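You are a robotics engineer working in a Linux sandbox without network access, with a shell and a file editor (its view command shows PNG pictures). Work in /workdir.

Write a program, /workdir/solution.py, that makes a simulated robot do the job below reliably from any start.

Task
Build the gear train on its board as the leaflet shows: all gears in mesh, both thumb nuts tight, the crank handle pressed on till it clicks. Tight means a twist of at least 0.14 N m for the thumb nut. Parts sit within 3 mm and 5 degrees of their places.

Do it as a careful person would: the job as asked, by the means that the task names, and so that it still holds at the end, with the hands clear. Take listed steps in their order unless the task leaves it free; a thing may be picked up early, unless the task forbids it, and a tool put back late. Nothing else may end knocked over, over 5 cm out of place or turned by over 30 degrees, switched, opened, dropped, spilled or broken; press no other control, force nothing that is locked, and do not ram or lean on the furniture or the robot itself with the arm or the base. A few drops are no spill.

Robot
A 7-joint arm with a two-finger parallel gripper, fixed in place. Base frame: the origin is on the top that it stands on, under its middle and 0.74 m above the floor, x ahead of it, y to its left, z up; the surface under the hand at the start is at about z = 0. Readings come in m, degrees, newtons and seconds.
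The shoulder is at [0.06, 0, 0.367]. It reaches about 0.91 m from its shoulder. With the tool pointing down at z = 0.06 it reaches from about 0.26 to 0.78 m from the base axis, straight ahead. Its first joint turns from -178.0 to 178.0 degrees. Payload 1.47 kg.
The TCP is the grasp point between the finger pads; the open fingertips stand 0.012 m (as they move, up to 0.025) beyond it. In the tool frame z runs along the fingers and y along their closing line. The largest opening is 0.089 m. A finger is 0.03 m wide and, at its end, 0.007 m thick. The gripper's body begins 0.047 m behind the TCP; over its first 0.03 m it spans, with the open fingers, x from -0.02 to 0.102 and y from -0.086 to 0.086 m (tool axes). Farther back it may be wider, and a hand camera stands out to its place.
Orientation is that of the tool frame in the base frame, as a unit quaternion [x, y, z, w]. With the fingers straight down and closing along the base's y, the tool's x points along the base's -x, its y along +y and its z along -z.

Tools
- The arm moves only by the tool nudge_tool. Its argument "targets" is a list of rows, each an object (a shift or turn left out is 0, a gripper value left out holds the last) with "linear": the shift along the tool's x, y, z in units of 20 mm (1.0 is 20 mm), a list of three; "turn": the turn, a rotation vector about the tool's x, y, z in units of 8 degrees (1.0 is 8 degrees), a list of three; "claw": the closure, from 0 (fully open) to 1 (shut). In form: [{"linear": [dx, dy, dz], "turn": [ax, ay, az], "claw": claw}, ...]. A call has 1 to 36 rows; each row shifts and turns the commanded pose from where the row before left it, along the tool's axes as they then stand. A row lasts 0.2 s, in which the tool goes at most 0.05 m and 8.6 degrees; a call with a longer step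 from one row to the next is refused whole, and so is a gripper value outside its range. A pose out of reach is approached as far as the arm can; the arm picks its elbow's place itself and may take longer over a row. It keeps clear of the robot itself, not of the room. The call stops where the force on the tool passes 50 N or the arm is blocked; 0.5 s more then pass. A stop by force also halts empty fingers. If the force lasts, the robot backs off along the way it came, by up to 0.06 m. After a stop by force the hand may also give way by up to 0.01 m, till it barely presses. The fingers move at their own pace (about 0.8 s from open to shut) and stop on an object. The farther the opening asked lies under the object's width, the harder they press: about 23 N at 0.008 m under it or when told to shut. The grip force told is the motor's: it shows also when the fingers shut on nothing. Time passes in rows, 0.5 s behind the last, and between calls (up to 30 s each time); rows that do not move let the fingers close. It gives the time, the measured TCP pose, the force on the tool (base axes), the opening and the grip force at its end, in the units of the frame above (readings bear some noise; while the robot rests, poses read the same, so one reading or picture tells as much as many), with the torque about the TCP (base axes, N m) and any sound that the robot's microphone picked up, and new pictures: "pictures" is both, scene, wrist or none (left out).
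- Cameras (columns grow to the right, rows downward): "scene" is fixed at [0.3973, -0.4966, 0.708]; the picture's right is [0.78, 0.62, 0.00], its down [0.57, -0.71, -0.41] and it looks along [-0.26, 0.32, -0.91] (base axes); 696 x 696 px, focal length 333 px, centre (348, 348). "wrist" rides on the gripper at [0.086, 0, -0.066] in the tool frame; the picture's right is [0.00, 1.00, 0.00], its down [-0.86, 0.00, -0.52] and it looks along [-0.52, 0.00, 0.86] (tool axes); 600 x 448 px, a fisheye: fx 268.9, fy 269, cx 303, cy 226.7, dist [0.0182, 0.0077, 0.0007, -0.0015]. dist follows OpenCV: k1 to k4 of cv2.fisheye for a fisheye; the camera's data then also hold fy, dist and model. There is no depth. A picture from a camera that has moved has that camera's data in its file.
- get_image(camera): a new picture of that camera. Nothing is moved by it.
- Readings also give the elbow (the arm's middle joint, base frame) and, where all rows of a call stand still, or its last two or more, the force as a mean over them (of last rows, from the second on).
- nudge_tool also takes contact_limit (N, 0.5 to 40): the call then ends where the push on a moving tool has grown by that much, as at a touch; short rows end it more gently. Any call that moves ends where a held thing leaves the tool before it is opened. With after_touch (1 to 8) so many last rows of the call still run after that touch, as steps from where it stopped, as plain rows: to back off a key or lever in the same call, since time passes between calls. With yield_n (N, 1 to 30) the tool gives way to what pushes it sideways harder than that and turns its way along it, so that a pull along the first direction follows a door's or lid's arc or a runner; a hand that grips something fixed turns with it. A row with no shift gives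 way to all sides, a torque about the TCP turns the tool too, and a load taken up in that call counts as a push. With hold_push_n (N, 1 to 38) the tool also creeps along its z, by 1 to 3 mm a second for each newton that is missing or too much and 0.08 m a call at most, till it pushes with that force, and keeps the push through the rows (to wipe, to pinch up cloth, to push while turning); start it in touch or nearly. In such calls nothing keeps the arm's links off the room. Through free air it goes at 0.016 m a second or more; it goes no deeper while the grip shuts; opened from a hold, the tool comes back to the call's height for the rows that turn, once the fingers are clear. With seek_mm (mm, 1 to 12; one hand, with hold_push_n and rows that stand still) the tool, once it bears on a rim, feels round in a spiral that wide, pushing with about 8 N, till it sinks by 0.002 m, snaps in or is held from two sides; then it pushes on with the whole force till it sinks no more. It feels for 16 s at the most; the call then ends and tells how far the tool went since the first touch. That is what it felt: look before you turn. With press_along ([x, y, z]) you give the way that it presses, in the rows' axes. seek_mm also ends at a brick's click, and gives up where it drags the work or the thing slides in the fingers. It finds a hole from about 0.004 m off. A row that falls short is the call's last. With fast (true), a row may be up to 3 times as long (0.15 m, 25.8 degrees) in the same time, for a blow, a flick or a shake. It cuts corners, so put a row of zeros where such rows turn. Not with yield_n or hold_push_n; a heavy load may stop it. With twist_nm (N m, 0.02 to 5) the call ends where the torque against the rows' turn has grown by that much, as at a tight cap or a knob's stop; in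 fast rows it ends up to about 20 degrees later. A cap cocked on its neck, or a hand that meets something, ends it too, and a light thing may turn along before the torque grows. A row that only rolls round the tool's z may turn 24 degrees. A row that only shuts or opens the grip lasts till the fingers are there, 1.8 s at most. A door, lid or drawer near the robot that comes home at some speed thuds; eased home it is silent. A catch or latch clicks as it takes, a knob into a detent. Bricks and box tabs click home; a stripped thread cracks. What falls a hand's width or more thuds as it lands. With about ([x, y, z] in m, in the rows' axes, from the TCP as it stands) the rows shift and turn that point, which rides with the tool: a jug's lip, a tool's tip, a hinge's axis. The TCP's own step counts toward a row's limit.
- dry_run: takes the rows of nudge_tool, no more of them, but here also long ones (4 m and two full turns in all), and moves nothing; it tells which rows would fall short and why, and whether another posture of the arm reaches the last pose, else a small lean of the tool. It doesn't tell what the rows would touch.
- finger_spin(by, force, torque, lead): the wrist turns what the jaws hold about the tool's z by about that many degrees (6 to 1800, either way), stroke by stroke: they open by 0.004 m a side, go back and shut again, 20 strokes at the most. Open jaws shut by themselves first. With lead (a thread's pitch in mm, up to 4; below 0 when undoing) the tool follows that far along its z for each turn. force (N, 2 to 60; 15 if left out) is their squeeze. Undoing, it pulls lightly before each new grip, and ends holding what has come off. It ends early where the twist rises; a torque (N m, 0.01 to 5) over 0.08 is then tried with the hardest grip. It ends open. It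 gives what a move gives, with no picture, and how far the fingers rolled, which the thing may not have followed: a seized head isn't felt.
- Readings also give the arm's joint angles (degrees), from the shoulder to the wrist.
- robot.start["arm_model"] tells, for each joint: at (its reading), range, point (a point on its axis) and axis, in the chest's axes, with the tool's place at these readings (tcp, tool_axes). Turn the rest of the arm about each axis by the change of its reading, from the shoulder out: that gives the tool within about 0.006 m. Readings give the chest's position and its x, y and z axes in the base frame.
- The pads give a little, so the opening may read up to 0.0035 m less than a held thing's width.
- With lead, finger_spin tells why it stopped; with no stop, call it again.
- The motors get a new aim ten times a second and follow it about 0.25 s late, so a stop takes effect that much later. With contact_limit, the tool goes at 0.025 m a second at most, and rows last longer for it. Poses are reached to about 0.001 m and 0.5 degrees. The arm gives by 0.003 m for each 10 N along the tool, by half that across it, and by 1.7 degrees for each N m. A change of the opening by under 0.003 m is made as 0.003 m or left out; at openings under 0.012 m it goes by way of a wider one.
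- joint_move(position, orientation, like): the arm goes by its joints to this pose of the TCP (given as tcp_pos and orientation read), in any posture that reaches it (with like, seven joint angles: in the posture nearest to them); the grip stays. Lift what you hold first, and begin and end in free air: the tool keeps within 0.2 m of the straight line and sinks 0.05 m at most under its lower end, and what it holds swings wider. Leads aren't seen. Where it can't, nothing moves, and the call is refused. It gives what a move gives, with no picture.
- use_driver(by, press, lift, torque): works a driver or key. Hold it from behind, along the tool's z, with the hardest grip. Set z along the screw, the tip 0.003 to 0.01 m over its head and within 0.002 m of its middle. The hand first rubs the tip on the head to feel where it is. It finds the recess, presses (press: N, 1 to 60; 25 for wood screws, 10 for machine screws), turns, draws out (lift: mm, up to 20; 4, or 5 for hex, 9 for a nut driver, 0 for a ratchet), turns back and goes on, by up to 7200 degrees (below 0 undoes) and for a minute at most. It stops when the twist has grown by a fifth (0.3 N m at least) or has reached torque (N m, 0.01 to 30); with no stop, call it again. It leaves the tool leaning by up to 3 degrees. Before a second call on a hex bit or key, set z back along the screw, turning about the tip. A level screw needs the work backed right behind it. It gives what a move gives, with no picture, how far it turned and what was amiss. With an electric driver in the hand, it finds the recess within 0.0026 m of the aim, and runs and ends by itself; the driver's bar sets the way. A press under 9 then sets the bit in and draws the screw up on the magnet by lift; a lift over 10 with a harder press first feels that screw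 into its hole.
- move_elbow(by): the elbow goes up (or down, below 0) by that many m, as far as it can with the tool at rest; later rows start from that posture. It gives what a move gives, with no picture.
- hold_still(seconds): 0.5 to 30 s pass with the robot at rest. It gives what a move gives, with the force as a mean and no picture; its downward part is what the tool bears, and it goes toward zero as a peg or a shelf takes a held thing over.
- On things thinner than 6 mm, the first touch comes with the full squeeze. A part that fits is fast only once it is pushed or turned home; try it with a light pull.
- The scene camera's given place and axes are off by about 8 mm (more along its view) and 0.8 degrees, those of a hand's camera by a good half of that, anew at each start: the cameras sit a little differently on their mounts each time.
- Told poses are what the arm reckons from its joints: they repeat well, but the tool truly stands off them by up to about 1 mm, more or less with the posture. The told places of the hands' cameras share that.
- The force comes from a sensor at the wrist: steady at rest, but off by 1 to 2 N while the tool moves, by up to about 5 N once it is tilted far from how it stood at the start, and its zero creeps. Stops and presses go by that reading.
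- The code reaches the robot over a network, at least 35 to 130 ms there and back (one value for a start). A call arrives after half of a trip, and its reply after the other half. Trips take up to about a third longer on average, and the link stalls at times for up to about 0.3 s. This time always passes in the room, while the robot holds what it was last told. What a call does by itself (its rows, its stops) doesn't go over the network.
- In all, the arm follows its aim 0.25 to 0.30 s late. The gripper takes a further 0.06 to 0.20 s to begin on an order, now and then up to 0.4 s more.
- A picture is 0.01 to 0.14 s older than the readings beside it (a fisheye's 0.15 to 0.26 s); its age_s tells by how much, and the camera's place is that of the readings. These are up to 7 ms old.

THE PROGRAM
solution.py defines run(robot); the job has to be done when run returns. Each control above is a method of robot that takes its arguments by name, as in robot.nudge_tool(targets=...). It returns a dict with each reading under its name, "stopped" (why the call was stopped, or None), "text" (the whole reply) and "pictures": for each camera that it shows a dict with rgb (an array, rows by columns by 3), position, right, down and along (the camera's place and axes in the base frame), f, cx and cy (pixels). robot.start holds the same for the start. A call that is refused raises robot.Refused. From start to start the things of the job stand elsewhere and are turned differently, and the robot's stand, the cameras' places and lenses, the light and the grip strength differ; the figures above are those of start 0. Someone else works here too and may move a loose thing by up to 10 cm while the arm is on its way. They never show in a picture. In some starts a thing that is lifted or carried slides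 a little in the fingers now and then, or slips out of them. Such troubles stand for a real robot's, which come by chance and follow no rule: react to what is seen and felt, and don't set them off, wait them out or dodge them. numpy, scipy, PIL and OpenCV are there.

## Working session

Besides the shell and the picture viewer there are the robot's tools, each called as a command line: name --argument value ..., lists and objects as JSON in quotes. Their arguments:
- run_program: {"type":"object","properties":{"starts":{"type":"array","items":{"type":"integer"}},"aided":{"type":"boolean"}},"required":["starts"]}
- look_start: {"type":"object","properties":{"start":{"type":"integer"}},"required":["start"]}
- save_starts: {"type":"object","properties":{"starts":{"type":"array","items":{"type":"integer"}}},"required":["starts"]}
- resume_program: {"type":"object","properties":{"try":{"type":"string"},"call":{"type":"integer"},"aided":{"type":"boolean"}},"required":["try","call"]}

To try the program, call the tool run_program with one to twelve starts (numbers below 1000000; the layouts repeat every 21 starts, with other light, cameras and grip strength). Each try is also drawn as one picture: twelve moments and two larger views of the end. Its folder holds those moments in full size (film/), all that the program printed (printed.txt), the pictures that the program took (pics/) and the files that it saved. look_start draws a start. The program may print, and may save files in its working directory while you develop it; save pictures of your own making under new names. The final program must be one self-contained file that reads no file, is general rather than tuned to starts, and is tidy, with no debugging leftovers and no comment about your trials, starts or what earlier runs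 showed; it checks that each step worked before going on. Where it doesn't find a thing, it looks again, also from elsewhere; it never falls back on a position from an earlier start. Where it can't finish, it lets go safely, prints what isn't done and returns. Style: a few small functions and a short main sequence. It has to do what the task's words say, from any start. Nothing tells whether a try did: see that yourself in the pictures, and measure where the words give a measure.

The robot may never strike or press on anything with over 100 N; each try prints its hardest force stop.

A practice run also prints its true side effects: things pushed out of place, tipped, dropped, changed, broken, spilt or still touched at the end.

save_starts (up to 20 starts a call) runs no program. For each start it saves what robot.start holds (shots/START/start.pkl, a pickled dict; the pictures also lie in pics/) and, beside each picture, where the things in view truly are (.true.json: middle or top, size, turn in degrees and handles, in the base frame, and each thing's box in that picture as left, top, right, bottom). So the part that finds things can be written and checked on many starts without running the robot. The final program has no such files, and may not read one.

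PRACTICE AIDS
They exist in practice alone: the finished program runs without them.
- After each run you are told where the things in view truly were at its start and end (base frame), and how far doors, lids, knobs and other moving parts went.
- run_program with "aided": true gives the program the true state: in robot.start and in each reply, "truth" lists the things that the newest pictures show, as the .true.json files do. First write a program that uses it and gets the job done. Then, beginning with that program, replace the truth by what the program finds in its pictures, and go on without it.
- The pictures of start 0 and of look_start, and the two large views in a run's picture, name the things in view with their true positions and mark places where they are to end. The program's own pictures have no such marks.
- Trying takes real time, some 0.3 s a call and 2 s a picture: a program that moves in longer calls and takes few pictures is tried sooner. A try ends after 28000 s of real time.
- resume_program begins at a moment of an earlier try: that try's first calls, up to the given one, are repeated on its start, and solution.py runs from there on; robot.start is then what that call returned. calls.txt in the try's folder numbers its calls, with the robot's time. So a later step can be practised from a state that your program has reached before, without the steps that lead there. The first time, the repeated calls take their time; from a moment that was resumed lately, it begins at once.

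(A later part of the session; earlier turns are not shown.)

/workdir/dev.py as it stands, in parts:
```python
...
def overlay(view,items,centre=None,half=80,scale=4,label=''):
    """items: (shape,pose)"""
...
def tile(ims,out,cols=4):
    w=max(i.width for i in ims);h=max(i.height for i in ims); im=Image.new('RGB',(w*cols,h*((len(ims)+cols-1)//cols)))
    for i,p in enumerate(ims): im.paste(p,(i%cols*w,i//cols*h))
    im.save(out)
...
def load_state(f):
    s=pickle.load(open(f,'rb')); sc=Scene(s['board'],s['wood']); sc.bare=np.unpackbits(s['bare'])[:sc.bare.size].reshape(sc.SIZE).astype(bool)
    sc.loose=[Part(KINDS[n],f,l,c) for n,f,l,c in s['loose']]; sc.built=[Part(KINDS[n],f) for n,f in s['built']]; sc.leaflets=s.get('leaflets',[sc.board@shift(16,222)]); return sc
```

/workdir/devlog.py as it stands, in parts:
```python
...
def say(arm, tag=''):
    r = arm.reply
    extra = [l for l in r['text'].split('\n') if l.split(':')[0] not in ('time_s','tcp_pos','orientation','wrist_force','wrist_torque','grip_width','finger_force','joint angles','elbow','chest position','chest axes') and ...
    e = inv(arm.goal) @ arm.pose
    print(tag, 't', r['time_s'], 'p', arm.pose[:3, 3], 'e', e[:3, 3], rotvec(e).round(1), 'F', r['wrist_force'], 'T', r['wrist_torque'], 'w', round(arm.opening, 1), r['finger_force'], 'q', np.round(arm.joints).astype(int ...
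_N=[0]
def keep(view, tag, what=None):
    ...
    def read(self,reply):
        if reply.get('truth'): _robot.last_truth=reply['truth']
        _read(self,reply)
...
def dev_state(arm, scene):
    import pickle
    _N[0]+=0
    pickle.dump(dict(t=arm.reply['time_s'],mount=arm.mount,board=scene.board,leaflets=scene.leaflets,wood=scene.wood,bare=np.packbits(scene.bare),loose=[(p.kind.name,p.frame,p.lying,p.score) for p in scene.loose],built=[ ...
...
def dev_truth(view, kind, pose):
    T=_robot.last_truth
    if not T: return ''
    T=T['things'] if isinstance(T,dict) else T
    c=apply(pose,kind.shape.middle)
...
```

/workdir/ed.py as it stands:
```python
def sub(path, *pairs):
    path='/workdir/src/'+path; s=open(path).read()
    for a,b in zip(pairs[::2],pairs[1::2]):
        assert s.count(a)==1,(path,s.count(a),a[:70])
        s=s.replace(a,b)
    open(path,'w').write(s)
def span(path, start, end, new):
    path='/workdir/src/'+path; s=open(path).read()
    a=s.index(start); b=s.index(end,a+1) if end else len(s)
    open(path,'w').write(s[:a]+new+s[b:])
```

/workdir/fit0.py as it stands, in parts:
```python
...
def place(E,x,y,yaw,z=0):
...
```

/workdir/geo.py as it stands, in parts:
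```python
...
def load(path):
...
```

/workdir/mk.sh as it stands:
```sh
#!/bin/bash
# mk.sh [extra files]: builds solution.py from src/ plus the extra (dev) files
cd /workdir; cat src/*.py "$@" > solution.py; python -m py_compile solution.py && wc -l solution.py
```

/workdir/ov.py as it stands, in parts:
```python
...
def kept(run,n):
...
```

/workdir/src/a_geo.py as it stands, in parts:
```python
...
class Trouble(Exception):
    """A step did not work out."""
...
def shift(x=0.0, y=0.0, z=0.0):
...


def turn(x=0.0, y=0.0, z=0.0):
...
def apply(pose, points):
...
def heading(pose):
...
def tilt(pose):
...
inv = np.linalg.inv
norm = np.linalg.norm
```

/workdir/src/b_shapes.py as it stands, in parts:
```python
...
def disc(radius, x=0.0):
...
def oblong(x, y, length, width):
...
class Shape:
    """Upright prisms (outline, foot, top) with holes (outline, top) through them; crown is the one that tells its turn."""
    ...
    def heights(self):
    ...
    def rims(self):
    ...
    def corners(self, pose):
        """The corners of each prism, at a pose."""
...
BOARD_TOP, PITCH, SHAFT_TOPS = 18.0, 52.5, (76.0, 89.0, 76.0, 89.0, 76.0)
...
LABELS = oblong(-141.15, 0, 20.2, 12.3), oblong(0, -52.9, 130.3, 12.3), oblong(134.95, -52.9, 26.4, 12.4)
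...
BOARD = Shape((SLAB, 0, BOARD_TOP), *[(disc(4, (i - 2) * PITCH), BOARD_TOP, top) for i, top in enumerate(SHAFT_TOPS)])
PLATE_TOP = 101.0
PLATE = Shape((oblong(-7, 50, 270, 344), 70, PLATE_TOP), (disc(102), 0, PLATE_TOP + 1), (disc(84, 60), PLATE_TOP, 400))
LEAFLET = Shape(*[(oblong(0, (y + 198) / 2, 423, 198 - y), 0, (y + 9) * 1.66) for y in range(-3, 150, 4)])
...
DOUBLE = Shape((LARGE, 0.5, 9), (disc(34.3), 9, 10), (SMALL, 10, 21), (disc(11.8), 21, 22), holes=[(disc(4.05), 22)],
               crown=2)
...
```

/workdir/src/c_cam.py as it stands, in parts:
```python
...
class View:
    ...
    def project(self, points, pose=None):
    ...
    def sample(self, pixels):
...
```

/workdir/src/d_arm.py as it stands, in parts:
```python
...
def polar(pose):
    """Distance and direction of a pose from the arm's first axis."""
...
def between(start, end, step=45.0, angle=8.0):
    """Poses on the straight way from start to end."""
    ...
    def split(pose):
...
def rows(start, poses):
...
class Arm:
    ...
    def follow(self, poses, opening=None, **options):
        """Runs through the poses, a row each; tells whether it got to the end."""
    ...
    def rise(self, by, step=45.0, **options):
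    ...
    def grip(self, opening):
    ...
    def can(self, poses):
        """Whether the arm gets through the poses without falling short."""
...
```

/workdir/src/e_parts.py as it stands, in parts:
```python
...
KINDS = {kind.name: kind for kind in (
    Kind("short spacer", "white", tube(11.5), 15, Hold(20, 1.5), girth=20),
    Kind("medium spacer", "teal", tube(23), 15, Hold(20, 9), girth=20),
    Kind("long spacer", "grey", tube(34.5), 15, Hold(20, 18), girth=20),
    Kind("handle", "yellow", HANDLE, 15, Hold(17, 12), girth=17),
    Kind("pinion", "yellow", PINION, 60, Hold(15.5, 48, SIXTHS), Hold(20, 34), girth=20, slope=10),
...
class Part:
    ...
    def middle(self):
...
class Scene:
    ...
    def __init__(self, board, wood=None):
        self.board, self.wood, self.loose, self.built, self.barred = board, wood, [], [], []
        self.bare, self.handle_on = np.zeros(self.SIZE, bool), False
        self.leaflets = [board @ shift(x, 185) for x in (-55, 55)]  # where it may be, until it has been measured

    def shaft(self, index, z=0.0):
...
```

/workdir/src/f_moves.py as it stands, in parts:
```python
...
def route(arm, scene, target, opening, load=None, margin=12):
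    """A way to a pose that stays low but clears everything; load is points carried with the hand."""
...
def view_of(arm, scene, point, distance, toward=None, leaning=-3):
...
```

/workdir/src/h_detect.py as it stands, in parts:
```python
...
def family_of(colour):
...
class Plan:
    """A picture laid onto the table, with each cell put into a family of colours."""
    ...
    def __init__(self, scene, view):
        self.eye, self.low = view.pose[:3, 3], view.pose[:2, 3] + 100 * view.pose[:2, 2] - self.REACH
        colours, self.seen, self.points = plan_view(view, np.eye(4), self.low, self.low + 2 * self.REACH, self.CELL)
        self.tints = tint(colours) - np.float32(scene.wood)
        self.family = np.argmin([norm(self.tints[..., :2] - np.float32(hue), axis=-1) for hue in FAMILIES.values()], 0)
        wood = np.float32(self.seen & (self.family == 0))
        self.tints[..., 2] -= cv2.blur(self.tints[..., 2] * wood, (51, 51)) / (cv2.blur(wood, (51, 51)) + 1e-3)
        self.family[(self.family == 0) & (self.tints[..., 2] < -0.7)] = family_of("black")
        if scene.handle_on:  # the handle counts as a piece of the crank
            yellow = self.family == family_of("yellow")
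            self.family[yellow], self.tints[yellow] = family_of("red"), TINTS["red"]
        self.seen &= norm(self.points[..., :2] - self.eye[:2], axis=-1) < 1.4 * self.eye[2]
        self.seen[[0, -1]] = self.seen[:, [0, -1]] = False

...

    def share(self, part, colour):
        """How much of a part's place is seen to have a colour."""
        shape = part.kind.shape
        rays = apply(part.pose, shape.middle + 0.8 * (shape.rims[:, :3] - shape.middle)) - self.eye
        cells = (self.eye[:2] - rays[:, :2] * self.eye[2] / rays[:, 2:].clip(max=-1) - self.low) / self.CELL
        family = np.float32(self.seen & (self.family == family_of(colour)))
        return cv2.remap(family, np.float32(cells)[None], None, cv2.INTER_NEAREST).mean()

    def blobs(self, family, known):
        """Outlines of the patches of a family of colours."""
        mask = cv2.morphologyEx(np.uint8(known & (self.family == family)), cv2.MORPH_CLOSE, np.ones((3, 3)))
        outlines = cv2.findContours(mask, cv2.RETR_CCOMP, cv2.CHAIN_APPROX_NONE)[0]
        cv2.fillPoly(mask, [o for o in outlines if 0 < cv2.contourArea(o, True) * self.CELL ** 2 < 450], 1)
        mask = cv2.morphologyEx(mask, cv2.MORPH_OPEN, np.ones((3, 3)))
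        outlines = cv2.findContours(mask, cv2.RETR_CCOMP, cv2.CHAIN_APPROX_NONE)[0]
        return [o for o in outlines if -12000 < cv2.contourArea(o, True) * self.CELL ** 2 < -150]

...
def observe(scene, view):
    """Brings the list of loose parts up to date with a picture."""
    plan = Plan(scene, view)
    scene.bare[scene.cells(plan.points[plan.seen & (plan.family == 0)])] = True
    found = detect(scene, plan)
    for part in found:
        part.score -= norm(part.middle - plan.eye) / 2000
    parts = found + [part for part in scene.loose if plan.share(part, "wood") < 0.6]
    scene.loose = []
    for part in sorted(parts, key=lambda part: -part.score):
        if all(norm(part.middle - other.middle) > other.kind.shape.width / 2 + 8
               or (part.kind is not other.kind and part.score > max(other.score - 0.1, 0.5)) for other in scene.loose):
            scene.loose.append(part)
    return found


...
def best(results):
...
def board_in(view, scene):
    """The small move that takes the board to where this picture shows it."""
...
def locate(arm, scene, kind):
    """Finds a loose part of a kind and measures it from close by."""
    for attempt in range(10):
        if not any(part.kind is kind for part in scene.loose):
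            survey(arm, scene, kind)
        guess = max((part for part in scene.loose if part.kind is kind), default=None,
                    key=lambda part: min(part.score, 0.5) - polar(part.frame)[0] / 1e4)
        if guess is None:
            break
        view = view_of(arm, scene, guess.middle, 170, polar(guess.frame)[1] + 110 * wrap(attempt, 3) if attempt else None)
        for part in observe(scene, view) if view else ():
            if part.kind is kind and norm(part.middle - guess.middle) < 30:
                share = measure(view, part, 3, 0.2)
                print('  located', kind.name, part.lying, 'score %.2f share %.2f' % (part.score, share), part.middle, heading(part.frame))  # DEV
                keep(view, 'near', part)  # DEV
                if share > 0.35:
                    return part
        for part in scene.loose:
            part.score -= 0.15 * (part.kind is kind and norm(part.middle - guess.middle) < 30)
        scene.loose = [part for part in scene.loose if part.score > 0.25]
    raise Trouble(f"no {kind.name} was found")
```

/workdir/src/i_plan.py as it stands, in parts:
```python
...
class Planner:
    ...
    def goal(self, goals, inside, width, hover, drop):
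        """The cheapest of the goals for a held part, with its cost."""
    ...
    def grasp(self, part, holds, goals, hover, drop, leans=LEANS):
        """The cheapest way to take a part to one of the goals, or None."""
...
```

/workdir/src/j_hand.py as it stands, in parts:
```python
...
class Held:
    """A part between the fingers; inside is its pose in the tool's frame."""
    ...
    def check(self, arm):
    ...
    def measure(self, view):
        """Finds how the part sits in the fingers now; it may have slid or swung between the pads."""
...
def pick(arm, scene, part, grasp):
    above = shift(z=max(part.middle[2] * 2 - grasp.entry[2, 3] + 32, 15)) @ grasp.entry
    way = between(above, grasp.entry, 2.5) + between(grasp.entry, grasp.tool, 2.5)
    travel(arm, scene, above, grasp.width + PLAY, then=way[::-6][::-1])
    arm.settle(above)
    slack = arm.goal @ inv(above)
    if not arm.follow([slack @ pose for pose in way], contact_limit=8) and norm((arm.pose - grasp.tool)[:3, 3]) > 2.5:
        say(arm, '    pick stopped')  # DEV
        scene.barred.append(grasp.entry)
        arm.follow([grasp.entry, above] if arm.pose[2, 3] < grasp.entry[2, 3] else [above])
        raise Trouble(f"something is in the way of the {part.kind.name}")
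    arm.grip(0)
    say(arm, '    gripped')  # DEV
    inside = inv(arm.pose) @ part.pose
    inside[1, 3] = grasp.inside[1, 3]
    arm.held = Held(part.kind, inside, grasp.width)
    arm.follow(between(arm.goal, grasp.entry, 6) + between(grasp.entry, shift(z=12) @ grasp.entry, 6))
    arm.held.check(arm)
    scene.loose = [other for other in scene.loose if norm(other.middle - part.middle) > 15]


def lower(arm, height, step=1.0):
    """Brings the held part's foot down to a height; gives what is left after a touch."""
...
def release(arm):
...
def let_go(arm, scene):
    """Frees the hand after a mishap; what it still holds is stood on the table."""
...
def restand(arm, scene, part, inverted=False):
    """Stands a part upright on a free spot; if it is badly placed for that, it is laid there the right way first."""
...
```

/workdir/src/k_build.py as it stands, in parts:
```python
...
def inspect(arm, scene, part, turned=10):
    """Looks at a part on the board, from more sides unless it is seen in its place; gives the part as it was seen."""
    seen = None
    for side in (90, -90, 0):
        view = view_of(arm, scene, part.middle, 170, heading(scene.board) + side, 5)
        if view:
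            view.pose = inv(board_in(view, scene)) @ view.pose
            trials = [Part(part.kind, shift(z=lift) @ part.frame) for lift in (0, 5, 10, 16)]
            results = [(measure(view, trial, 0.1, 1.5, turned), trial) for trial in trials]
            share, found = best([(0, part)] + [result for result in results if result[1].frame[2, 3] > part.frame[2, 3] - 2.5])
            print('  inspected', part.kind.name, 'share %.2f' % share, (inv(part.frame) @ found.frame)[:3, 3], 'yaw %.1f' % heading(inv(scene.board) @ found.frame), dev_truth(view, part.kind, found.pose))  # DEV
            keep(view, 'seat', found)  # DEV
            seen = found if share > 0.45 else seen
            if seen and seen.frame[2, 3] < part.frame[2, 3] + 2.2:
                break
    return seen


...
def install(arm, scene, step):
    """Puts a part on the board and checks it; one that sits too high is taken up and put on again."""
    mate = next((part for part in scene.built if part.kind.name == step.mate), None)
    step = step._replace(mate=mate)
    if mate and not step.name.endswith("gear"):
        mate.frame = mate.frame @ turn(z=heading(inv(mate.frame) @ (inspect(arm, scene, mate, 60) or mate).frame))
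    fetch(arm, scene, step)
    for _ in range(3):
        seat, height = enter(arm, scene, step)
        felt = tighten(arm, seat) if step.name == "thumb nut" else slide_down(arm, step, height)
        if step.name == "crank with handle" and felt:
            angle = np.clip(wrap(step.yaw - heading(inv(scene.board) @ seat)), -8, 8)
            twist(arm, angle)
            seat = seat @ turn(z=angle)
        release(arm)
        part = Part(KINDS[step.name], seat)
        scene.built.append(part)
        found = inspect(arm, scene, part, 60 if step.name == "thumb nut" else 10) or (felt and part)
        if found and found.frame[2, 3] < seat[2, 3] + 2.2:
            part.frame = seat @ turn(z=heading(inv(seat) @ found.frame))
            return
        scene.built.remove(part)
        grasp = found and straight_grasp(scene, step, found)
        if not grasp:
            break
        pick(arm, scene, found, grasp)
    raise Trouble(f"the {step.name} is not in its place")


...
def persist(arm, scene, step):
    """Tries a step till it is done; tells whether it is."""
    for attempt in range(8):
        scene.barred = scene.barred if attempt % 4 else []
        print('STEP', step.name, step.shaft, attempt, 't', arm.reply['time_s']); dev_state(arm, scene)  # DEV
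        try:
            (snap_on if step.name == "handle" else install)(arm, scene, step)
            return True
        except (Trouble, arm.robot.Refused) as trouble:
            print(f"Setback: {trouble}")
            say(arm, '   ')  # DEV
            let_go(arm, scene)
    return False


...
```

View /workdir/v/a.png

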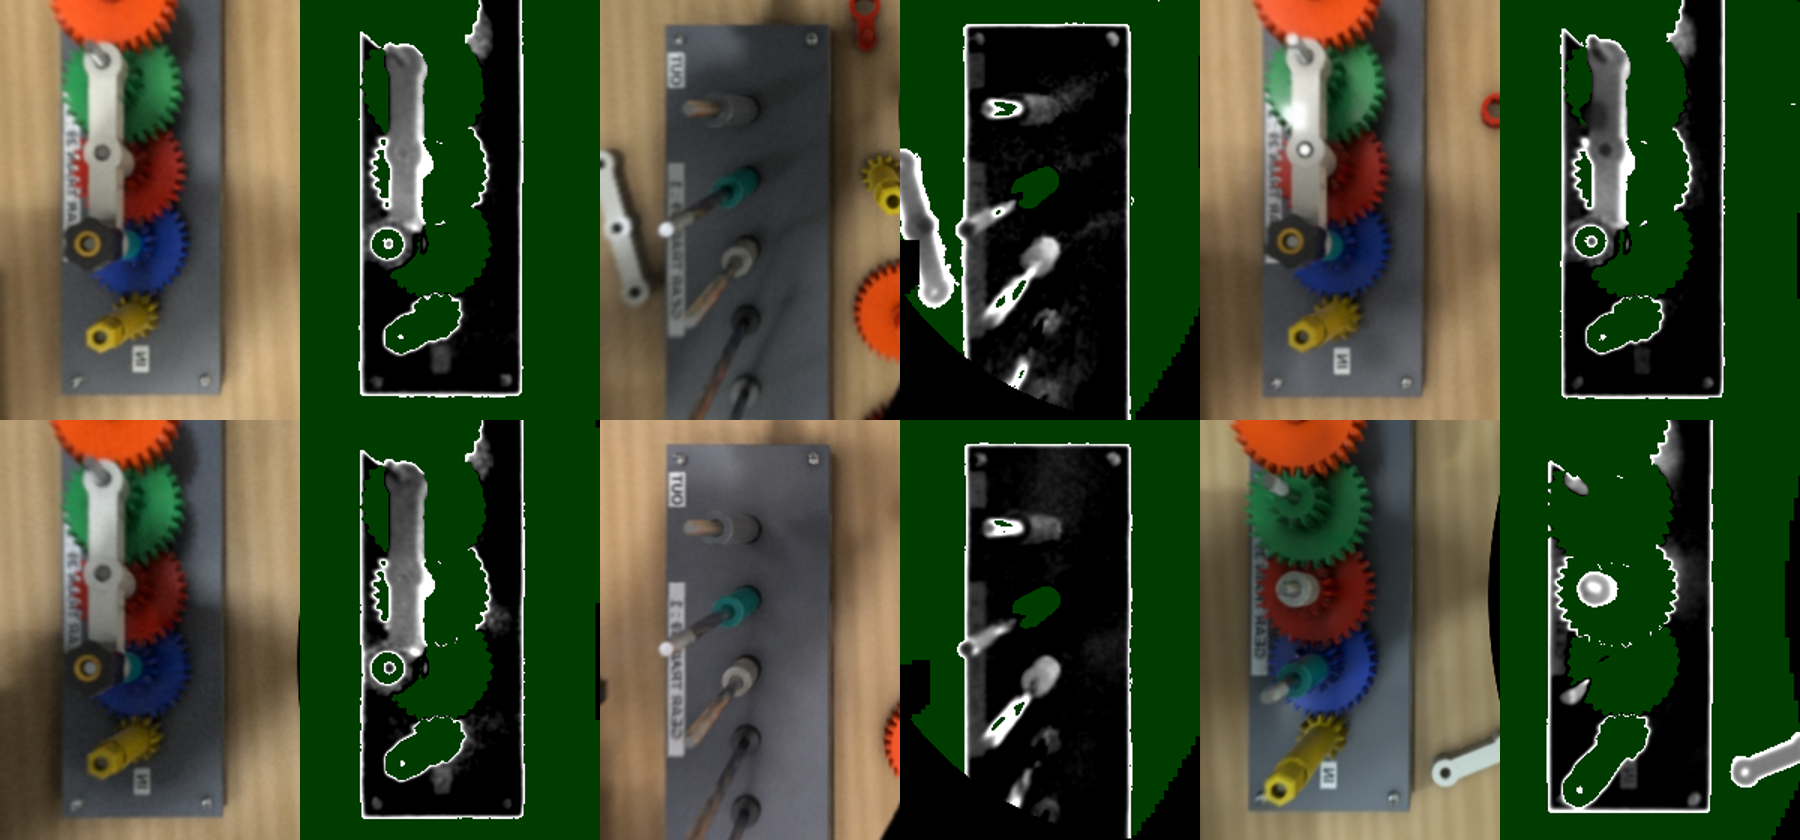

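```bash
cd /workdir
cat > src/h_fallen.py <<'EOF'


# ---------------------------------------------------------------- finding a part that has fallen

class Clues:
    """What a picture says about a missing part: votes are 1 where it may be seen, -1 where it cannot be."""

    def __init__(self, scene, view, kind):
        view.pose = inv(board_in(view, scene)) @ view.pose
        plan, family = Plan(scene, view), family_of(kind.colour)
        like, slab = plan.family == family, plan.mask(BOARD, scene.board, 2)
        hidden = ~plan.seen | plan.mask(PLATE, np.eye(4), 2) | plan.mask(LEAFLET, scene.leaflets[0])
        covered = plan.mask(SHAFTS, scene.board, 2)
        if family == family_of("grey") and (slab & like & ~hidden).any():  # the board is a bluer grey than the parts
            blueness = cv2.GaussianBlur(plan.tints[..., 1] - plan.tints[..., 0], (0, 0), 1)
            like &= ~covered & (~slab | (blueness < np.median(blueness[slab & like & ~hidden]) - 0.06))
        for part in scene.built + scene.loose:
            mask = plan.mask(part.kind.shape, part.pose, 2)
            hidden, covered = hidden | (mask & (family_of(part.kind.colour) == family)), covered | mask
        like = cv2.morphologyEx(np.uint8(like & ~hidden), cv2.MORPH_OPEN, np.ones((3, 3)))
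        like = cv2.morphologyEx(cv2.morphologyEx(like, cv2.MORPH_CLOSE, np.ones((7, 7))), cv2.MORPH_OPEN, np.ones((6, 6)))
        self.plan, self.votes = plan, np.float32(np.where(like, 1, np.where(hidden, 0, np.where(covered, -0.2, -1))))

    def around(self, points, size):
        """The mean vote round where each point would be seen."""
        return self.plan.sample(cv2.blur(self.votes, (size, size)), points)

    def of(self, shape, pose):
        """The sum of the votes for a shape at a pose, and their number."""
        votes = self.votes[self.plan.mask(shape, pose)]
        return votes.sum(), len(votes)


def likely_places(clues, kind, near):
    """The middles of the places at which all pictures show something like the part; the best first."""
    x, y, z = np.meshgrid(*[np.arange(-200, 201, 4.0)] * 2, np.arange(5, 115, 4.0))
    points = np.dstack([x + near[0], y + near[1], z]).reshape(101, -1, 3, order="C") if False else np.stack([x + near[0], y + near[1], z], -1).reshape(101, -1, 3)
    votes = np.mean([clue.around(points, int(kind.shape.width * 0.7)) for clue in clues], 0)
    while votes.max() > 0.25:
        close = norm(points - points[np.unravel_index(votes.argmax(), votes.shape)], axis=-1) < 1.5 * kind.shape.radius + 10
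        yield points[close & (votes > 0.7 * votes.max())].mean(0)
        votes[close] = 0


def fit_outline(clues, kind, place):
    """The pose near a place at which a part's outline gets most votes, by random steps from many starts."""
    shape, dice = kind.shape, np.random.default_rng(0)

    def rated(centre):
        pose = centre @ shift(*-shape.middle)
        return (sum(clue.of(shape, pose)[0] for clue in clues) if tilt(pose) < 110 else -np.inf), centre

    def improved(result, steps, size):
        for scale in np.geomspace(size, size / 3, steps):
            move = dice.normal(0, scale, 6) * np.repeat([1, 90 / shape.radius], 3) * np.repeat(dice.permutation([0, 1]), 3)
            result = best([result, rated(shift(*move[:3]) @ result[1] @ turn(*move[3:]))])
        return result

    results = [rated(shift(*place) @ turn(z=dice.uniform(0, 360)) @ turn(x=dice.uniform(0, 100)) @ turn(z=dice.uniform(0, 360)))
               for _ in range(200)]
    for count, steps, size in ((16, 40, 4), (4, 150, 2)):
        results = [improved(result, steps, size) for result in sorted(results, key=lambda result: -result[0])[:count]]
    pose = best(results)[1] @ shift(*-shape.middle)
    votes, count = np.sum([clue.of(shape, pose) for clue in clues], 0)
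    return votes / max(count, 1), pose


def resting(scene, kind, pose):
    """The part at a pose; where it seems to rest flat on something, it is put exactly so."""
    lying = tilt(pose) > 50 and len(kind.rests) > 1
    frames = [pose @ turn(z=spin) @ inv(kind.rests[lying].pose) for spin in range(0, 360 if lying else 1, 3)]
    part = Part(kind, min(frames, key=tilt), lying, 0.6)
    floor = np.median(scene.heights()[scene.cells(apply(pose, kind.shape.rims[:, :3]))])
    level = Part(kind, turn(z=heading(part.frame)), lying, 0.6)
    level.frame = shift(*(part.middle - level.middle)[:2], floor) @ level.frame
    return level if tilt(part.frame) < 250 / kind.shape.radius and abs(level.middle[2] - part.middle[2]) < 5 else part


def search(arm, scene, kind, near):
    """Looks from three sides for a part that may have come to rest anyhow; gives None where it is not seen."""
    views = [view_of(arm, scene, [*near[:2], 30], 220, polar(shift(*near))[1] + side, 10) for side in (100, 0, -100)]
    for view in filter(None, views): keep(view, 'search')  # DEV
    dev_search(arm, scene, kind, near)  # DEV
    clues = [Clues(scene, view, kind) for view in views if view]
    places = itertools.islice(likely_places(clues, kind, near), 3) if len(clues) > 1 else []
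    share, pose = best([(0, None)] + [fit_outline(clues, kind, place) for place in places])
    print('  searched', kind.name, 'share %.2f' % share, *([] if pose is None else [apply(pose, kind.shape.middle), 'tilt %.0f' % tilt(pose), dev_truth(clues[0].plan.view, kind, pose)]))  # DEV
    return resting(scene, kind, pose) if share > 0.4 else None
EOF
cat > /tmp/e3.py <<'EOF'
import sys; sys.path.insert(0,'/workdir')
from ed import *
sub('h_fallen.py', 'np.dstack([x + near[0], y + near[1], z]).reshape(101, -1, 3, order="C") if False else ', '')
sub('b_shapes.py', "PLATE_TOP = 101.0", "SHAFTS = Shape(*BOARD.solids[1:], *[(disc(11, (i - 2) * PITCH), BOARD_TOP, 21) for i in range(5)])\nPLATE_TOP = 101.0")
span('h_detect.py', "    def share(self, part, colour):", "    def blobs(", '''    def sample(self, image, points):
        """The values of an image of cells at which rows of points are seen."""
        rays = points - self.eye
        cells = (self.eye[:2] - rays[..., :2] * self.eye[2] / rays[..., 2:].clip(max=-1) - self.low) / self.CELL
        return cv2.remap(np.float32(image), np.float32(cells), None, cv2.INTER_NEAREST)

    def vacant(self, part):
        """Whether bare table is seen in a part's place."""
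        shape = part.kind.shape
        points = apply(part.pose, shape.middle + 0.8 * (shape.rims[:, :3] - shape.middle))
        return self.sample(self.seen & (self.family == 0), points[None]).mean() >= 0.6

''')
sub('h_detect.py', 'if plan.share(part, "wood") < 0.6]', 'if not plan.vacant(part)]',
 "        self.eye, self.low = ", "        self.view = view  # DEV\n        self.eye, self.low = ",
 '''    for attempt in range(10):
        if not any(part.kind is kind''', '''    lost = None
    for attempt in range(6):
        if not any(part.kind is kind''',
 '''        for part in scene.loose:
            part.score -= 0.15 * (part.kind is kind and norm(part.middle - guess.middle) < 30)
        scene.loose = [part for part in scene.loose if part.score > 0.25]
''', '''        for part in scene.loose:
            if part.kind is kind and norm(part.middle - guess.middle) < 30:
                part.score, lost = part.score - 0.15, part
        scene.loose = [part for part in scene.loose if part.score > 0.25]
    scene.fallen = lost or Part(kind, scene.shaft(np.random.randint(5)))
''')
sub('e_parts.py', "self.bare, self.handle_on = np.zeros(self.SIZE, bool), False", "self.bare, self.handle_on, self.fallen = np.zeros(self.SIZE, bool), False, None")
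sub('j_hand.py', '''    above = shift(z=max(part.middle[2] * 2 - grasp.entry[2, 3] + 32, 15)) @ grasp.entry
''', '''    others = [other for other in scene.loose if norm(other.middle - part.middle) > 15]
    scene.loose, top = others + [part], np.vstack(part.kind.shape.corners(part.pose))[:, 2].max()
    above = shift(*part.frame[:3, 2] * max(top + 32 - grasp.entry[2, 3], 15)) @ grasp.entry
''', '''    inside = inv(arm.pose) @ part.pose
''', '''    scene.loose = others
    if arm.opening < 3:
        arm.move(above)
        raise Trouble(f"the {part.kind.name} is no longer where it was")
    inside = inv(arm.pose) @ part.pose
''', '''    arm.held.check(arm)
    scene.loose = [other for other in scene.loose if norm(other.middle - part.middle) > 15]
''', '''    arm.held.check(arm)
''', '''        release(arm)
    arm.held = None
''', '''        release(arm)
    elif arm.held:
        scene.fallen, arm.held = Part(arm.held.kind, arm.pose @ arm.held.inside), None
''')
open('/workdir/src/j_hand.py','a').write('''

def retrieve(arm, scene):
    """Finds the part that fell; if it has come to rest on or against something, it is stood on the table."""
    fallen = scene.fallen
    scene.loose = [part for part in scene.loose if part is not fallen]
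    part = scene.fallen = search(arm, scene, fallen.kind, fallen.middle)
    if part and part.frame[2, 3] == 0:
        scene.loose.append(part)
    elif part:
        print('    resting', part.lying, part.frame[:3, 3], 'tilt %.0f' % tilt(part.frame))  # DEV
        restand(arm, scene, part)
    scene.fallen = None
''')
sub('k_build.py', '''            (snap_on if''', '''            if scene.fallen:
                retrieve(arm, scene)
            (snap_on if''')
EOF
python /tmp/e3.py
cat >> devlog.py <<'EOF'
def dev_search(arm, scene, kind, near):
    import pickle
    T=_robot.last_truth; T=T and (T['things'] if isinstance(T,dict) else T)
    pickle.dump(dict(n=_N[0],kind=kind.name,near=near,truth=T,handle_on=scene.handle_on,mount=arm.mount,board=scene.board,leaflets=scene.leaflets,wood=scene.wood,bare=np.packbits(scene.bare),loose=[(p.kind.name,p.frame,p.lying,p.score) for p in scene.loose],built=[(p.kind.name,p.frame) for p in scene.built]),open('search_%03d.pkl'%_N[0],'wb'))
EOF
cat > e9.py <<'EOF'
# deliberate drops near the board at each step (practice only)
_carry=Held.carry; _drop=[False]; _rng=np.random.default_rng()
def carry(self,arm,scene,goal,height,down_to=None):
    if _drop[0] and (goal[2,3]>15):
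        _drop[0]=False
        tool=shift(z=height)@goal@inv(self.inside)
        poses=route(arm,scene,tool,arm.opening,apply(self.inside,self.kind.shape.rims[::3,:3]))
        if poses is not None and arm.can(poses):
            d=_rng.uniform(20,110); k=next(i for i,p in enumerate(poses) if norm(p[:2,3]-tool[:2,3])<d); k=max(k,2)
            if k>30: arm.follow(poses[:k-20]); poses=poses[k-20:]; k=20
            t=rows(arm.goal,[p for a,b in zip([arm.goal,*poses[:k+1]],poses[:k+1]) for p in between(a,b,49,8.5)])
            t[-2]['claw']=float(1-(arm.opening+14)/89)
            arm.read(arm.robot.nudge_tool(targets=t)); arm.goal=arm.pose; arm.rise(15); arm.grip(0)
            say(arm,'DROPPED'); self.check(arm)
    _carry(self,arm,scene,goal,height,down_to)
Held.carry=carry
def tighten(arm,seat):
    held=arm.held; lower(arm,(arm.pose@held.inside)[2,3]-4,0.7); raise Trouble('skip nut')
def persist(arm, scene, step):
    _drop[0]=True
    for attempt in range(5):
        scene.barred = scene.barred if attempt % 4 else []
        print('STEP', step.name, step.shaft, attempt, 't', arm.reply['time_s']); dev_state(arm, scene)
        try:
            if scene.fallen:
                retrieve(arm, scene)
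            if step.name=='thumb nut' and attempt: return True
            (snap_on if step.name == "handle" else install)(arm, scene, step)
            return True
        except (Trouble, arm.robot.Refused) as trouble:
            print(f"Setback: {trouble}")
            say(arm, '   ')
            let_go(arm, scene)
    scene.fallen=None
    return False
EOF
./mk.sh devlog.py e9.py
```

```text
1671 solution.py
```

run_program --starts '[25,26,32]' --aided true

```text
start 25: the program crashed; ended at 216 s after 129 calls; force stops 0; side effects: none; picture: runs/025_start25/film.png
truly, at the start (base frame, m): drive pinion middle [0.372, -0.066, 0.029], turned -37.0 degrees; double gear middle [0.463, 0.185, 0.011], turned 167.0 degrees; double gear middle [0.215, 0.096, 0.011], turned -50.0 degrees; double gear middle [0.169, 0.222, 0.011], turned -58.0 degrees; output gear middle [0.401, 0.032, 0.012], turned -130.0 degrees; short spacer middle [0.281, -0.398, 0.006], turned -172.0 degrees; short spacer middle [0.194, -0.53, 0.006], turned -98.0 degrees; medium spacer middle [0.403, -0.428, 0.012], turned -76.0 degrees; medium spacer middle [0.198, -0.667, 0.012], turned -79.0 degrees; long spacer middle [0.154, -0.265, 0.017], turned 5.0 degrees; bridge bar middle [0.406, -0.234, 0.005], turned -54.0 degrees; hand crank middle [0.007, -0.277, 0.011], turned -172.0 degrees; output pointer middle [0.222, -0.739, 0.005], turned -71.0 degrees; thumb nut middle [0.348, -0.46, 0.007], turned -26.0 degrees; thumb nut middle [0.413, -0.334, 0.007], turned 130.0 degrees; crank handle middle [0.212, -0.43, 0.009], turned -90.0 degrees
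truly, at the end (base frame, m): drive pinion middle [0.372, -0.066, 0.029], turned -37.0 degrees; double gear middle [0.463, 0.185, 0.011], turned 167.0 degrees; double gear middle [0.215, 0.096, 0.011], turned -50.0 degrees; double gear middle [0.169, 0.222, 0.011], turned -58.0 degrees; output gear middle [0.401, 0.032, 0.012], turned -130.0 degrees; short spacer middle [0.262, -0.462, 0.006], turned -161.0 degrees; short spacer middle [0.233, -0.326, 0.024], turned -84.0 degrees; medium spacer middle [0.403, -0.428, 0.012], turned -76.0 degrees; medium spacer middle [0.198, -0.667, 0.012], turned -79.0 degrees; long spacer middle [0.154, -0.265, 0.017], turned 5.0 degrees; bridge bar middle [0.406, -0.234, 0.005], turned -54.0 degrees; hand crank middle [0.007, -0.277, 0.011], turned -172.0 degrees; output pointer middle [0.222, -0.739, 0.005], turned -71.0 degrees; thumb nut middle [0.348, -0.46, 0.007], turned -26.0 degrees; thumb nut middle [0.413, -0.334, 0.007], turned 130.0 degrees; crank handle middle [0.212, -0.43, 0.009], turned -90.0 degrees
Traceback (most recent call last):
  File "solution.py", line 1579, in run
    while todo and persist(arm, scene, todo[0]):
                   ~~~~~~~^^^^^^^^^^^^^^^^^^^^^
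  File "solution.py", line 1662, in persist
    retrieve(arm, scene)
    ~~~~~~~~^^^^^^^^^^^^
  File "solution.py", line 1314, in retrieve
    part = scene.fallen = search(arm, scene, fallen.kind, fallen.middle)
                          ~~~~~~^^^^^^^^^^^^^^^^^^^^^^^^^^^^^^^^^^^^^^^^
  File "solution.py", line 1105, in search
    return resting(scene, kind, pose) if share > 0.4 else None
           ~~~~~~~^^^^^^^^^^^^^^^^^^^
  File "solution.py", line 1088, in resting
    frames = [pose @ turn(z=spin) @ inv(kind.rests[lying].pose) for spin in range(0, 360 if lying else 1, 3)]
                                        ~~~~~~~~~~^^^^^^^
TypeError: list indices must be integers or slices, not numpy.bool

start 26: the program crashed; ended at 182 s after 107 calls; force stops 0; side effects: none; picture: runs/025_start26/film.png
truly, at the start (base frame, m): drive pinion middle [0.364, -0.352, 0.029], turned -10.0 degrees; double gear middle [0.395, 0.059, 0.011], turned -169.0 degrees; double gear middle [0.381, -0.124, 0.011], turned -8.0 degrees; double gear middle [0.27, 0.157, 0.011], turned -30.0 degrees; output gear middle [0.381, -0.241, 0.012], turned -168.0 degrees; short spacer middle [0.303, -0.758, 0.006], turned -14.0 degrees; short spacer middle [0.322, -0.58, 0.006], turned 120.0 degrees; medium spacer middle [0.251, -0.761, 0.012], turned 90.0 degrees; medium spacer middle [0.342, -0.69, 0.012], turned -17.0 degrees; long spacer middle [0.424, -0.32, 0.017], turned -64.0 degrees; bridge bar middle [0.153, -0.312, 0.005], turned 75.0 degrees; hand crank middle [0.351, -0.477, 0.011], turned 86.0 degrees; output pointer middle [0.395, -0.585, 0.005], turned -28.0 degrees; thumb nut middle [0.301, -0.529, 0.007], turned 128.0 degrees; thumb nut middle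 [0.267, -0.655, 0.007], turned 170.0 degrees; crank handle middle [0.176, -0.558, 0.009], turned -107.0 degrees
truly, at the end (base frame, m): drive pinion middle [0.364, -0.352, 0.029], turned -10.0 degrees; double gear middle [0.395, 0.059, 0.011], turned -169.0 degrees; double gear middle [0.381, -0.124, 0.011], turned -8.0 degrees; double gear middle [0.27, 0.157, 0.011], turned -30.0 degrees; output gear middle [0.381, -0.241, 0.012], turned -168.0 degrees; short spacer middle [0.303, -0.758, 0.006], turned -14.0 degrees; short spacer middle [0.285, -0.369, 0.024], turned 118.0 degrees; medium spacer middle [0.251, -0.761, 0.012], turned 90.0 degrees; medium spacer middle [0.342, -0.69, 0.012], turned -17.0 degrees; long spacer middle [0.424, -0.32, 0.017], turned -64.0 degrees; bridge bar middle [0.153, -0.312, 0.005], turned 75.0 degrees; hand crank middle [0.351, -0.477, 0.011], turned 86.0 degrees; output pointer middle [0.395, -0.585, 0.005], turned -28.0 degrees; thumb nut middle [0.301, -0.529, 0.007], turned 128.0 degrees; thumb nut middle [0.267, -0.655, 0.007], turned 170.0 degrees; crank handle middle [0.176, -0.558, 0.009], turned -107.0 degrees
Traceback (most recent call last):
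  File "solution.py", line 1579, in run
    while todo and persist(arm, scene, todo[0]):
                   ~~~~~~~^^^^^^^^^^^^^^^^^^^^^
  File "solution.py", line 1662, in persist
    retrieve(arm, scene)
    ~~~~~~~~^^^^^^^^^^^^
  File "solution.py", line 1314, in retrieve
    part = scene.fallen = search(arm, scene, fallen.kind, fallen.middle)
                          ~~~~~~^^^^^^^^^^^^^^^^^^^^^^^^^^^^^^^^^^^^^^^^
  File "solution.py", line 1105, in search
    return resting(scene, kind, pose) if share > 0.4 else None
           ~~~~~~~^^^^^^^^^^^^^^^^^^^
  File "solution.py", line 1088, in resting
    frames = [pose @ turn(z=spin) @ inv(kind.rests[lying].pose) for spin in range(0, 360 if lying else 1, 3)]
                                        ~~~~~~~~~~^^^^^^^
TypeError: list indices must be integers or slices, not numpy.bool

start 32: the program crashed; ended at 165 s after 104 calls; force stops 0; side effects: none; picture: runs/025_start32/film.png
truly, at the start (base frame, m): drive pinion middle [0.316, 0.017, 0.029], turned -10.0 degrees; double gear middle [0.392, 0.142, 0.011], turned 96.0 degrees; double gear middle [0.192, 0.114, 0.011], turned 176.0 degrees; double gear middle [0.323, 0.277, 0.011], turned -47.0 degrees; output gear middle [0.405, -0.133, 0.012], turned 141.0 degrees; short spacer middle [0.36, -0.62, 0.006], turned -144.0 degrees; short spacer middle [0.08, -0.277, 0.006], turned 154.0 degrees; medium spacer middle [0.335, -0.246, 0.012], turned 45.0 degrees; medium spacer middle [0.345, -0.417, 0.012], turned 27.0 degrees; long spacer middle [0.417, -0.642, 0.017], turned 142.0 degrees; bridge bar middle [0.423, -0.269, 0.005], turned 68.0 degrees; hand crank middle [0.313, -0.719, 0.011], turned 126.0 degrees; output pointer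 middle [0.222, -0.624, 0.005], turned -154.0 degrees; thumb nut middle [0.15, -0.544, 0.007], turned -156.0 degrees; thumb nut middle [0.235, -0.463, 0.007], turned -101.0 degrees; crank handle middle [0.372, -0.469, 0.009], turned -14.0 degrees
truly, at the end (base frame, m): drive pinion middle [0.296, 0.111, 0.029], turned -9.0 degrees; double gear middle [0.392, 0.142, 0.011], turned 96.0 degrees; double gear middle [0.192, 0.114, 0.011], turned 176.0 degrees; double gear middle [0.323, 0.277, 0.011], turned -47.0 degrees; output gear middle [0.405, -0.133, 0.012], turned 141.0 degrees; short spacer middle [0.36, -0.62, 0.006], turned -144.0 degrees; short spacer middle [0.154, -0.246, 0.006], turned -178.0 degrees; medium spacer middle [0.335, -0.246, 0.012], turned 45.0 degrees; medium spacer middle [0.345, -0.417, 0.012], turned 27.0 degrees; long spacer middle [0.417, -0.642, 0.017], turned 142.0 degrees; bridge bar middle [0.423, -0.269, 0.005], turned 68.0 degrees; hand crank middle [0.313, -0.719, 0.011], turned 126.0 degrees; output pointer middle [0.222, -0.624, 0.005], turned -154.0 degrees; thumb nut middle [0.15, -0.544, 0.007], turned -156.0 degrees; thumb nut middle [0.235, -0.463, 0.007], turned -101.0 degrees; crank handle middle [0.372, -0.469, 0.009], turned -14.0 degrees
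Traceback (most recent call last):
  File "solution.py", line 1579, in run
    while todo and persist(arm, scene, todo[0]):
                   ~~~~~~~^^^^^^^^^^^^^^^^^^^^^
  File "solution.py", line 1662, in persist
    retrieve(arm, scene)
    ~~~~~~~~^^^^^^^^^^^^
  File "solution.py", line 1314, in retrieve
    part = scene.fallen = search(arm, scene, fallen.kind, fallen.middle)
                          ~~~~~~^^^^^^^^^^^^^^^^^^^^^^^^^^^^^^^^^^^^^^^^
  File "solution.py", line 1105, in search
    return resting(scene, kind, pose) if share > 0.4 else None
           ~~~~~~~^^^^^^^^^^^^^^^^^^^
  File "solution.py", line 1088, in resting
    frames = [pose @ turn(z=spin) @ inv(kind.rests[lying].pose) for spin in range(0, 360 if lying else 1, 3)]
                                        ~~~~~~~~~~^^^^^^^
TypeError: list indices must be integers or slices, not numpy.bool
```

```bash
cd /workdir && python - <<'EOF'
import sys; sys.path.insert(0,'/workdir')
from ed import *
sub('h_fallen.py','lying = tilt(pose) > 50 and len(kind.rests) > 1','lying = len(kind.rests) > 1 and bool(tilt(pose) > 50)')
EOF
cat > tsearch.py <<'EOF'
"""tsearch.py PATTERN... : offline test of the search on saved pictures (env V=1 draws)"""
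__name__='x'
exec(open('/workdir/ov.py').read())
import io, contextlib
def keep(*a): pass
def dev_search(*a): pass
def dev_truth(*a): return ''
ims=[]
for f in sorted(sum([glob.glob(f'runs/{p}') for p in [a if a.endswith('pkl') else a+'*/search_*.pkl' for a in sys.argv[1:]]],[])):
    run=f.split('/')[1]; s=pickle.load(open(f,'rb')); sc=load_state(f); sc.handle_on=s['handle_on']; kind=KINDS[s['kind']]
    views=[kept(run,n) for n in range(s['n']-2,s['n']+1)]; views=[v for v in views if 'search' in v.name]
    it=iter(views+[None]*3); view_of=lambda *a: next(it)
    t0=time.time(); o=io.StringIO()
    with contextlib.redirect_stdout(o): part=search(None,sc,kind,s['near'])
    share=[l for l in o.getvalue().split('\n') if 'searched' in l][0].split('share')[1][:5]
    name={'crank with handle':'hand crank',**{v:k for k,v in NAMES.items()}}.get(kind.name,kind.name); name='double gear' if kind.shape is DOUBLE else name
    T=[t for t in s['truth'] or [] if t['name']==name and all(norm(np.multiply(t['centre'],1000)-p.middle)>8 for p in sc.built+sc.loose)]
    t=min(T,key=lambda t:norm(np.multiply(t['centre'],1000)[:2]-s['near'][:2]),default=None)
    print(run[:3],run[9:],s['n'],kind.name,'share',share,'| true',t and (apply(inv(sc.board),np.multiply(t['centre'],1000)).round(),t['tilt']),'|',
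      part and ('err',t and (part.middle-np.multiply(t['centre'],1000)).round(1),'tilt %.0f'%tilt(part.pose),'floor %.1f'%part.frame[2,3]),'%.0fs'%(time.time()-t0),flush=True)
    if os.environ.get('V'):
        c=np.multiply(t['centre'],1000) if t else s['near']
        for v in views:
            ims.append(overlay(v,[(kind.shape,part.pose)] if part else [],v.project(c),75,2,f'{run} {v.name}'))
        for v in views:
            cl=Clues(sc,v,kind); r=c-cl.plan.eye; q=((cl.plan.eye[:2]-r[:2]*cl.plan.eye[2]/r[2]-cl.plan.low)/cl.plan.CELL).astype(int)
            ims.append(Image.fromarray(np.uint8((cl.votes+1)*127)).crop((q[0]-75,q[1]-75,q[0]+75,q[1]+75)).resize((300,300)).convert('RGB'))
if ims: tile(ims,'v/a.png',6)
EOF
V=1 python tsearch.py 025 | grep -v '^    board'
```

```text
025 25 29 short spacer share  0.85 | true (array([126., -28.,  24.]), 0) | ('err', array([ 1.6,  1.3, -0.4]), 'tilt 0', 'floor 18.0') 2s
025 26 27 short spacer share  0.89 | true (array([69., 23., 24.]), 0) | ('err', array([ 2.8,  0.8, -0.4]), 'tilt 0', 'floor 18.0') 2s
025 32 26 short spacer share  0.88 | true (array([  46., -106.,    6.]), 0) | ('err', array([1.7, 1.5, 2.8]), 'tilt 42', 'floor 4.6') 2s
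```

View /workdir/v/a.png

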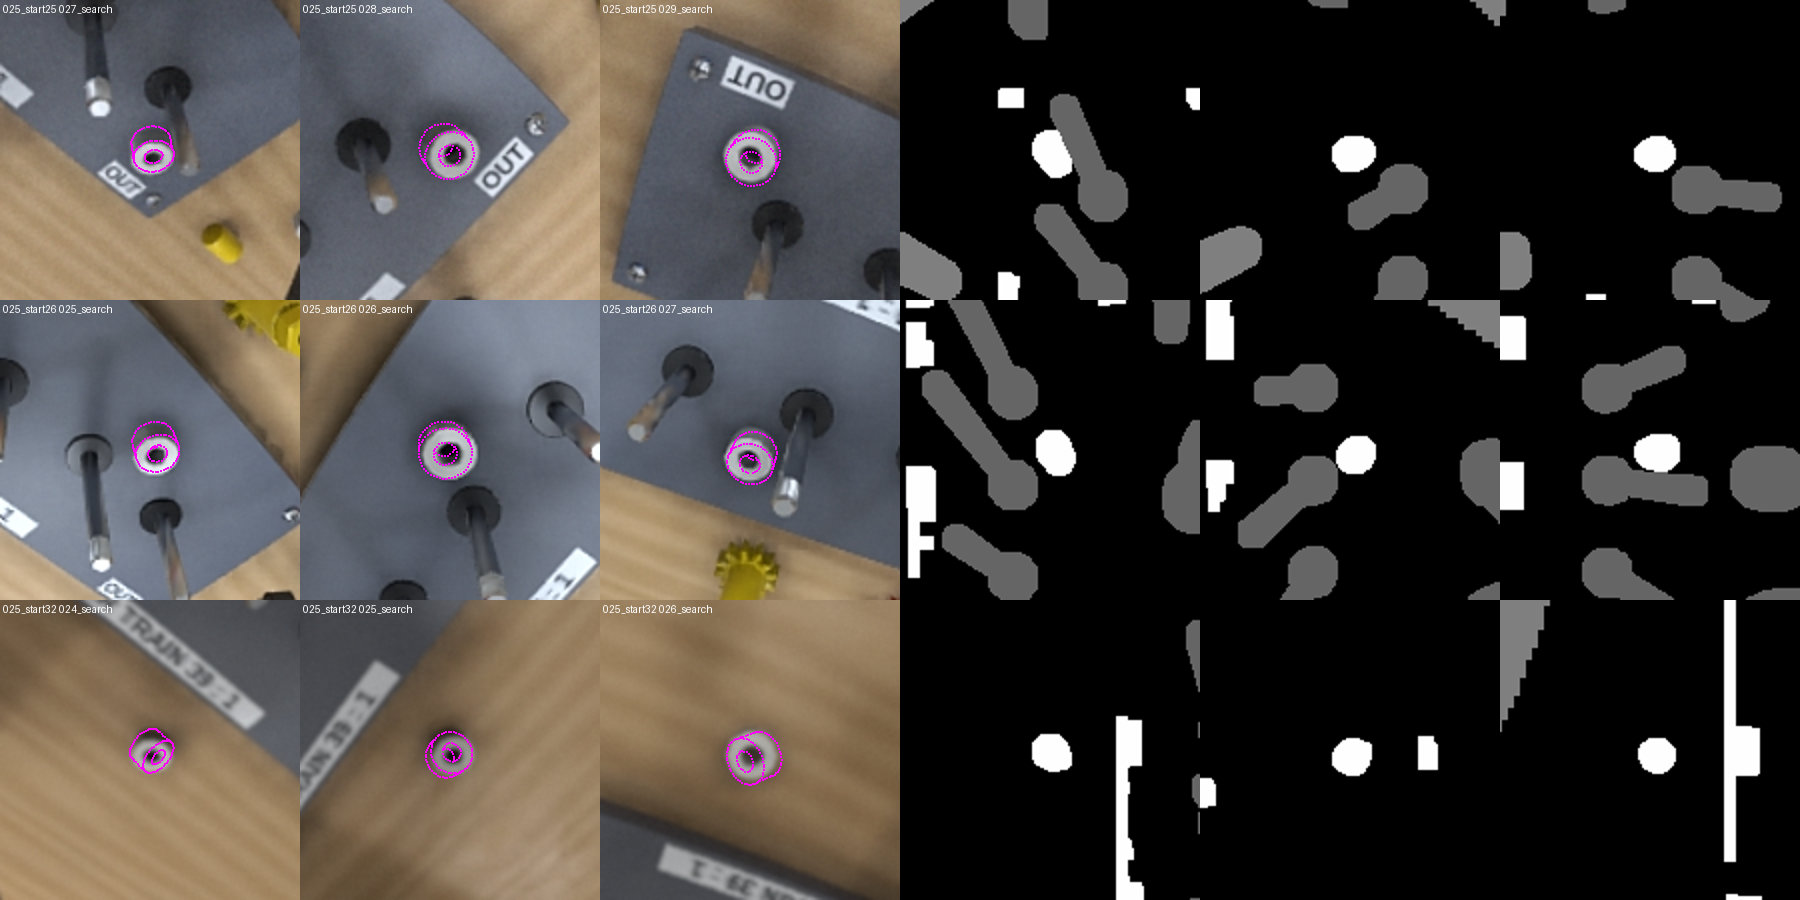

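```bash
cd /workdir && cat > /tmp/e4.py <<'EOF'
import sys; sys.path.insert(0,'/workdir')
from ed import *
span('b_shapes.py', "SHAFTS = Shape(", "PLATE_TOP = 101.0", '''FACE = Shape((oblong(0.25, 1.2, 332, 114), BOARD_TOP, BOARD_TOP))
FITTINGS = Shape(*BOARD.solids[1:], *[(disc(11, (i - 2) * PITCH), BOARD_TOP, 21) for i in range(5)],
                 *[(label, BOARD_TOP, BOARD_TOP) for label in LABELS])
''')
span('h_fallen.py', "        plan, family = Plan", "        for part in scene.built", '''        self.view, plan, family = view, Plan(scene, view), family_of(kind.colour)
        like, face = plan.family == family, plan.mask(FACE, scene.board)
        hidden = ~plan.seen | plan.mask(PLATE, np.eye(4), 2) | plan.mask(LEAFLET, scene.leaflets[0])
        covered = plan.mask(FITTINGS, scene.board, 2)
        if family == family_of("grey") and (face & like & ~hidden).any():  # the board is a bluer grey than the parts
            blueness = cv2.GaussianBlur(plan.tints[..., 1] - plan.tints[..., 0], (0, 0), 1)
            covered |= plan.mask(BOARD, scene.board, 2) & ~face
            like &= ~covered & (~face | (blueness < np.median(blueness[face & like & ~hidden]) - 0.06))
''')
span('h_fallen.py', "def resting(", "def search(", '''def resting(scene, views, kind, pose):
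    """The part at about a pose: flat on what is under it, if the edges in the pictures bear that out."""
    middle, results = apply(pose, kind.shape.middle), []
    floors = {0, BOARD_TOP, *scene.heights()[scene.cells(apply(pose, kind.shape.rims[:, :3]))]}
    for floor, (lying, rest) in itertools.product(floors, enumerate(kind.rests)):
        for yaw in range(0, rest.period, 30 if rest.period > 60 else 60):
            part = Part(kind, turn(z=heading(pose) + yaw), lying, 0.6)
            part.frame = shift(*(middle - part.middle)[:2], floor) @ part.frame
            if abs(part.middle[2] - middle[2]) < 7:
                results.append((np.mean([measure(view, part, 2, 0) for view in views]), part))
    lying = len(kind.rests) > 1 and bool(tilt(pose) > 50)
    frames = [pose @ turn(z=spin) @ inv(kind.rests[lying].pose) for spin in range(0, 360 if lying else 1, 3)]
    print('    level', np.sort([r[0] for r in results])[::-1][:4])  # DEV
    return best(results + [(0.45, Part(kind, min(frames, key=tilt), lying, 0.6))])[1]


''')
sub('h_fallen.py', "resting(scene, kind, pose) if", "resting(scene, [clue.view for clue in clues], kind, pose) if", "clues[0].plan.view", "clues[0].view")
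sub('h_detect.py', "        self.view = view  # DEV\n", "")
sub('j_hand.py', "if part and part.frame[2, 3] == 0:", "if part and part.frame[2, 3] < 0.1 and tilt(part.frame) < 0.1:")
EOF
python /tmp/e4.py; sed -i "s/'%.0fs'%(time.time()-t0)/[l.strip() for l in o.getvalue().split('\\\\n') if 'level' in l],'%.0fs'%(time.time()-t0)/" tsearch.py; python tsearch.py 025 | grep -v '^    board'; ./mk.sh devlog.py e9.py
```

```text
025 25 29 short spacer share  0.86 | true (array([126., -28.,  24.]), 0) | ('err', array([ 0. ,  0.2, -0.4]), 'tilt 0', 'floor 18.0') ['level [0.85 0.45 0.42 0.42]'] 3s
025 26 27 short spacer share  0.91 | true (array([69., 23., 24.]), 0) | ('err', array([ 1. , -0.4, -0.4]), 'tilt 0', 'floor 18.0') ['level [0.87 0.46 0.45 0.44]'] 3s
025 32 26 short spacer share  0.88 | true (array([  46., -106.,    6.]), 0) | ('err', array([ 0.7,  0.1, -0.4]), 'tilt 0', 'floor 0.0') ['level [0.82 0.48 0.47 0.43]'] 3s
1678 solution.py
```

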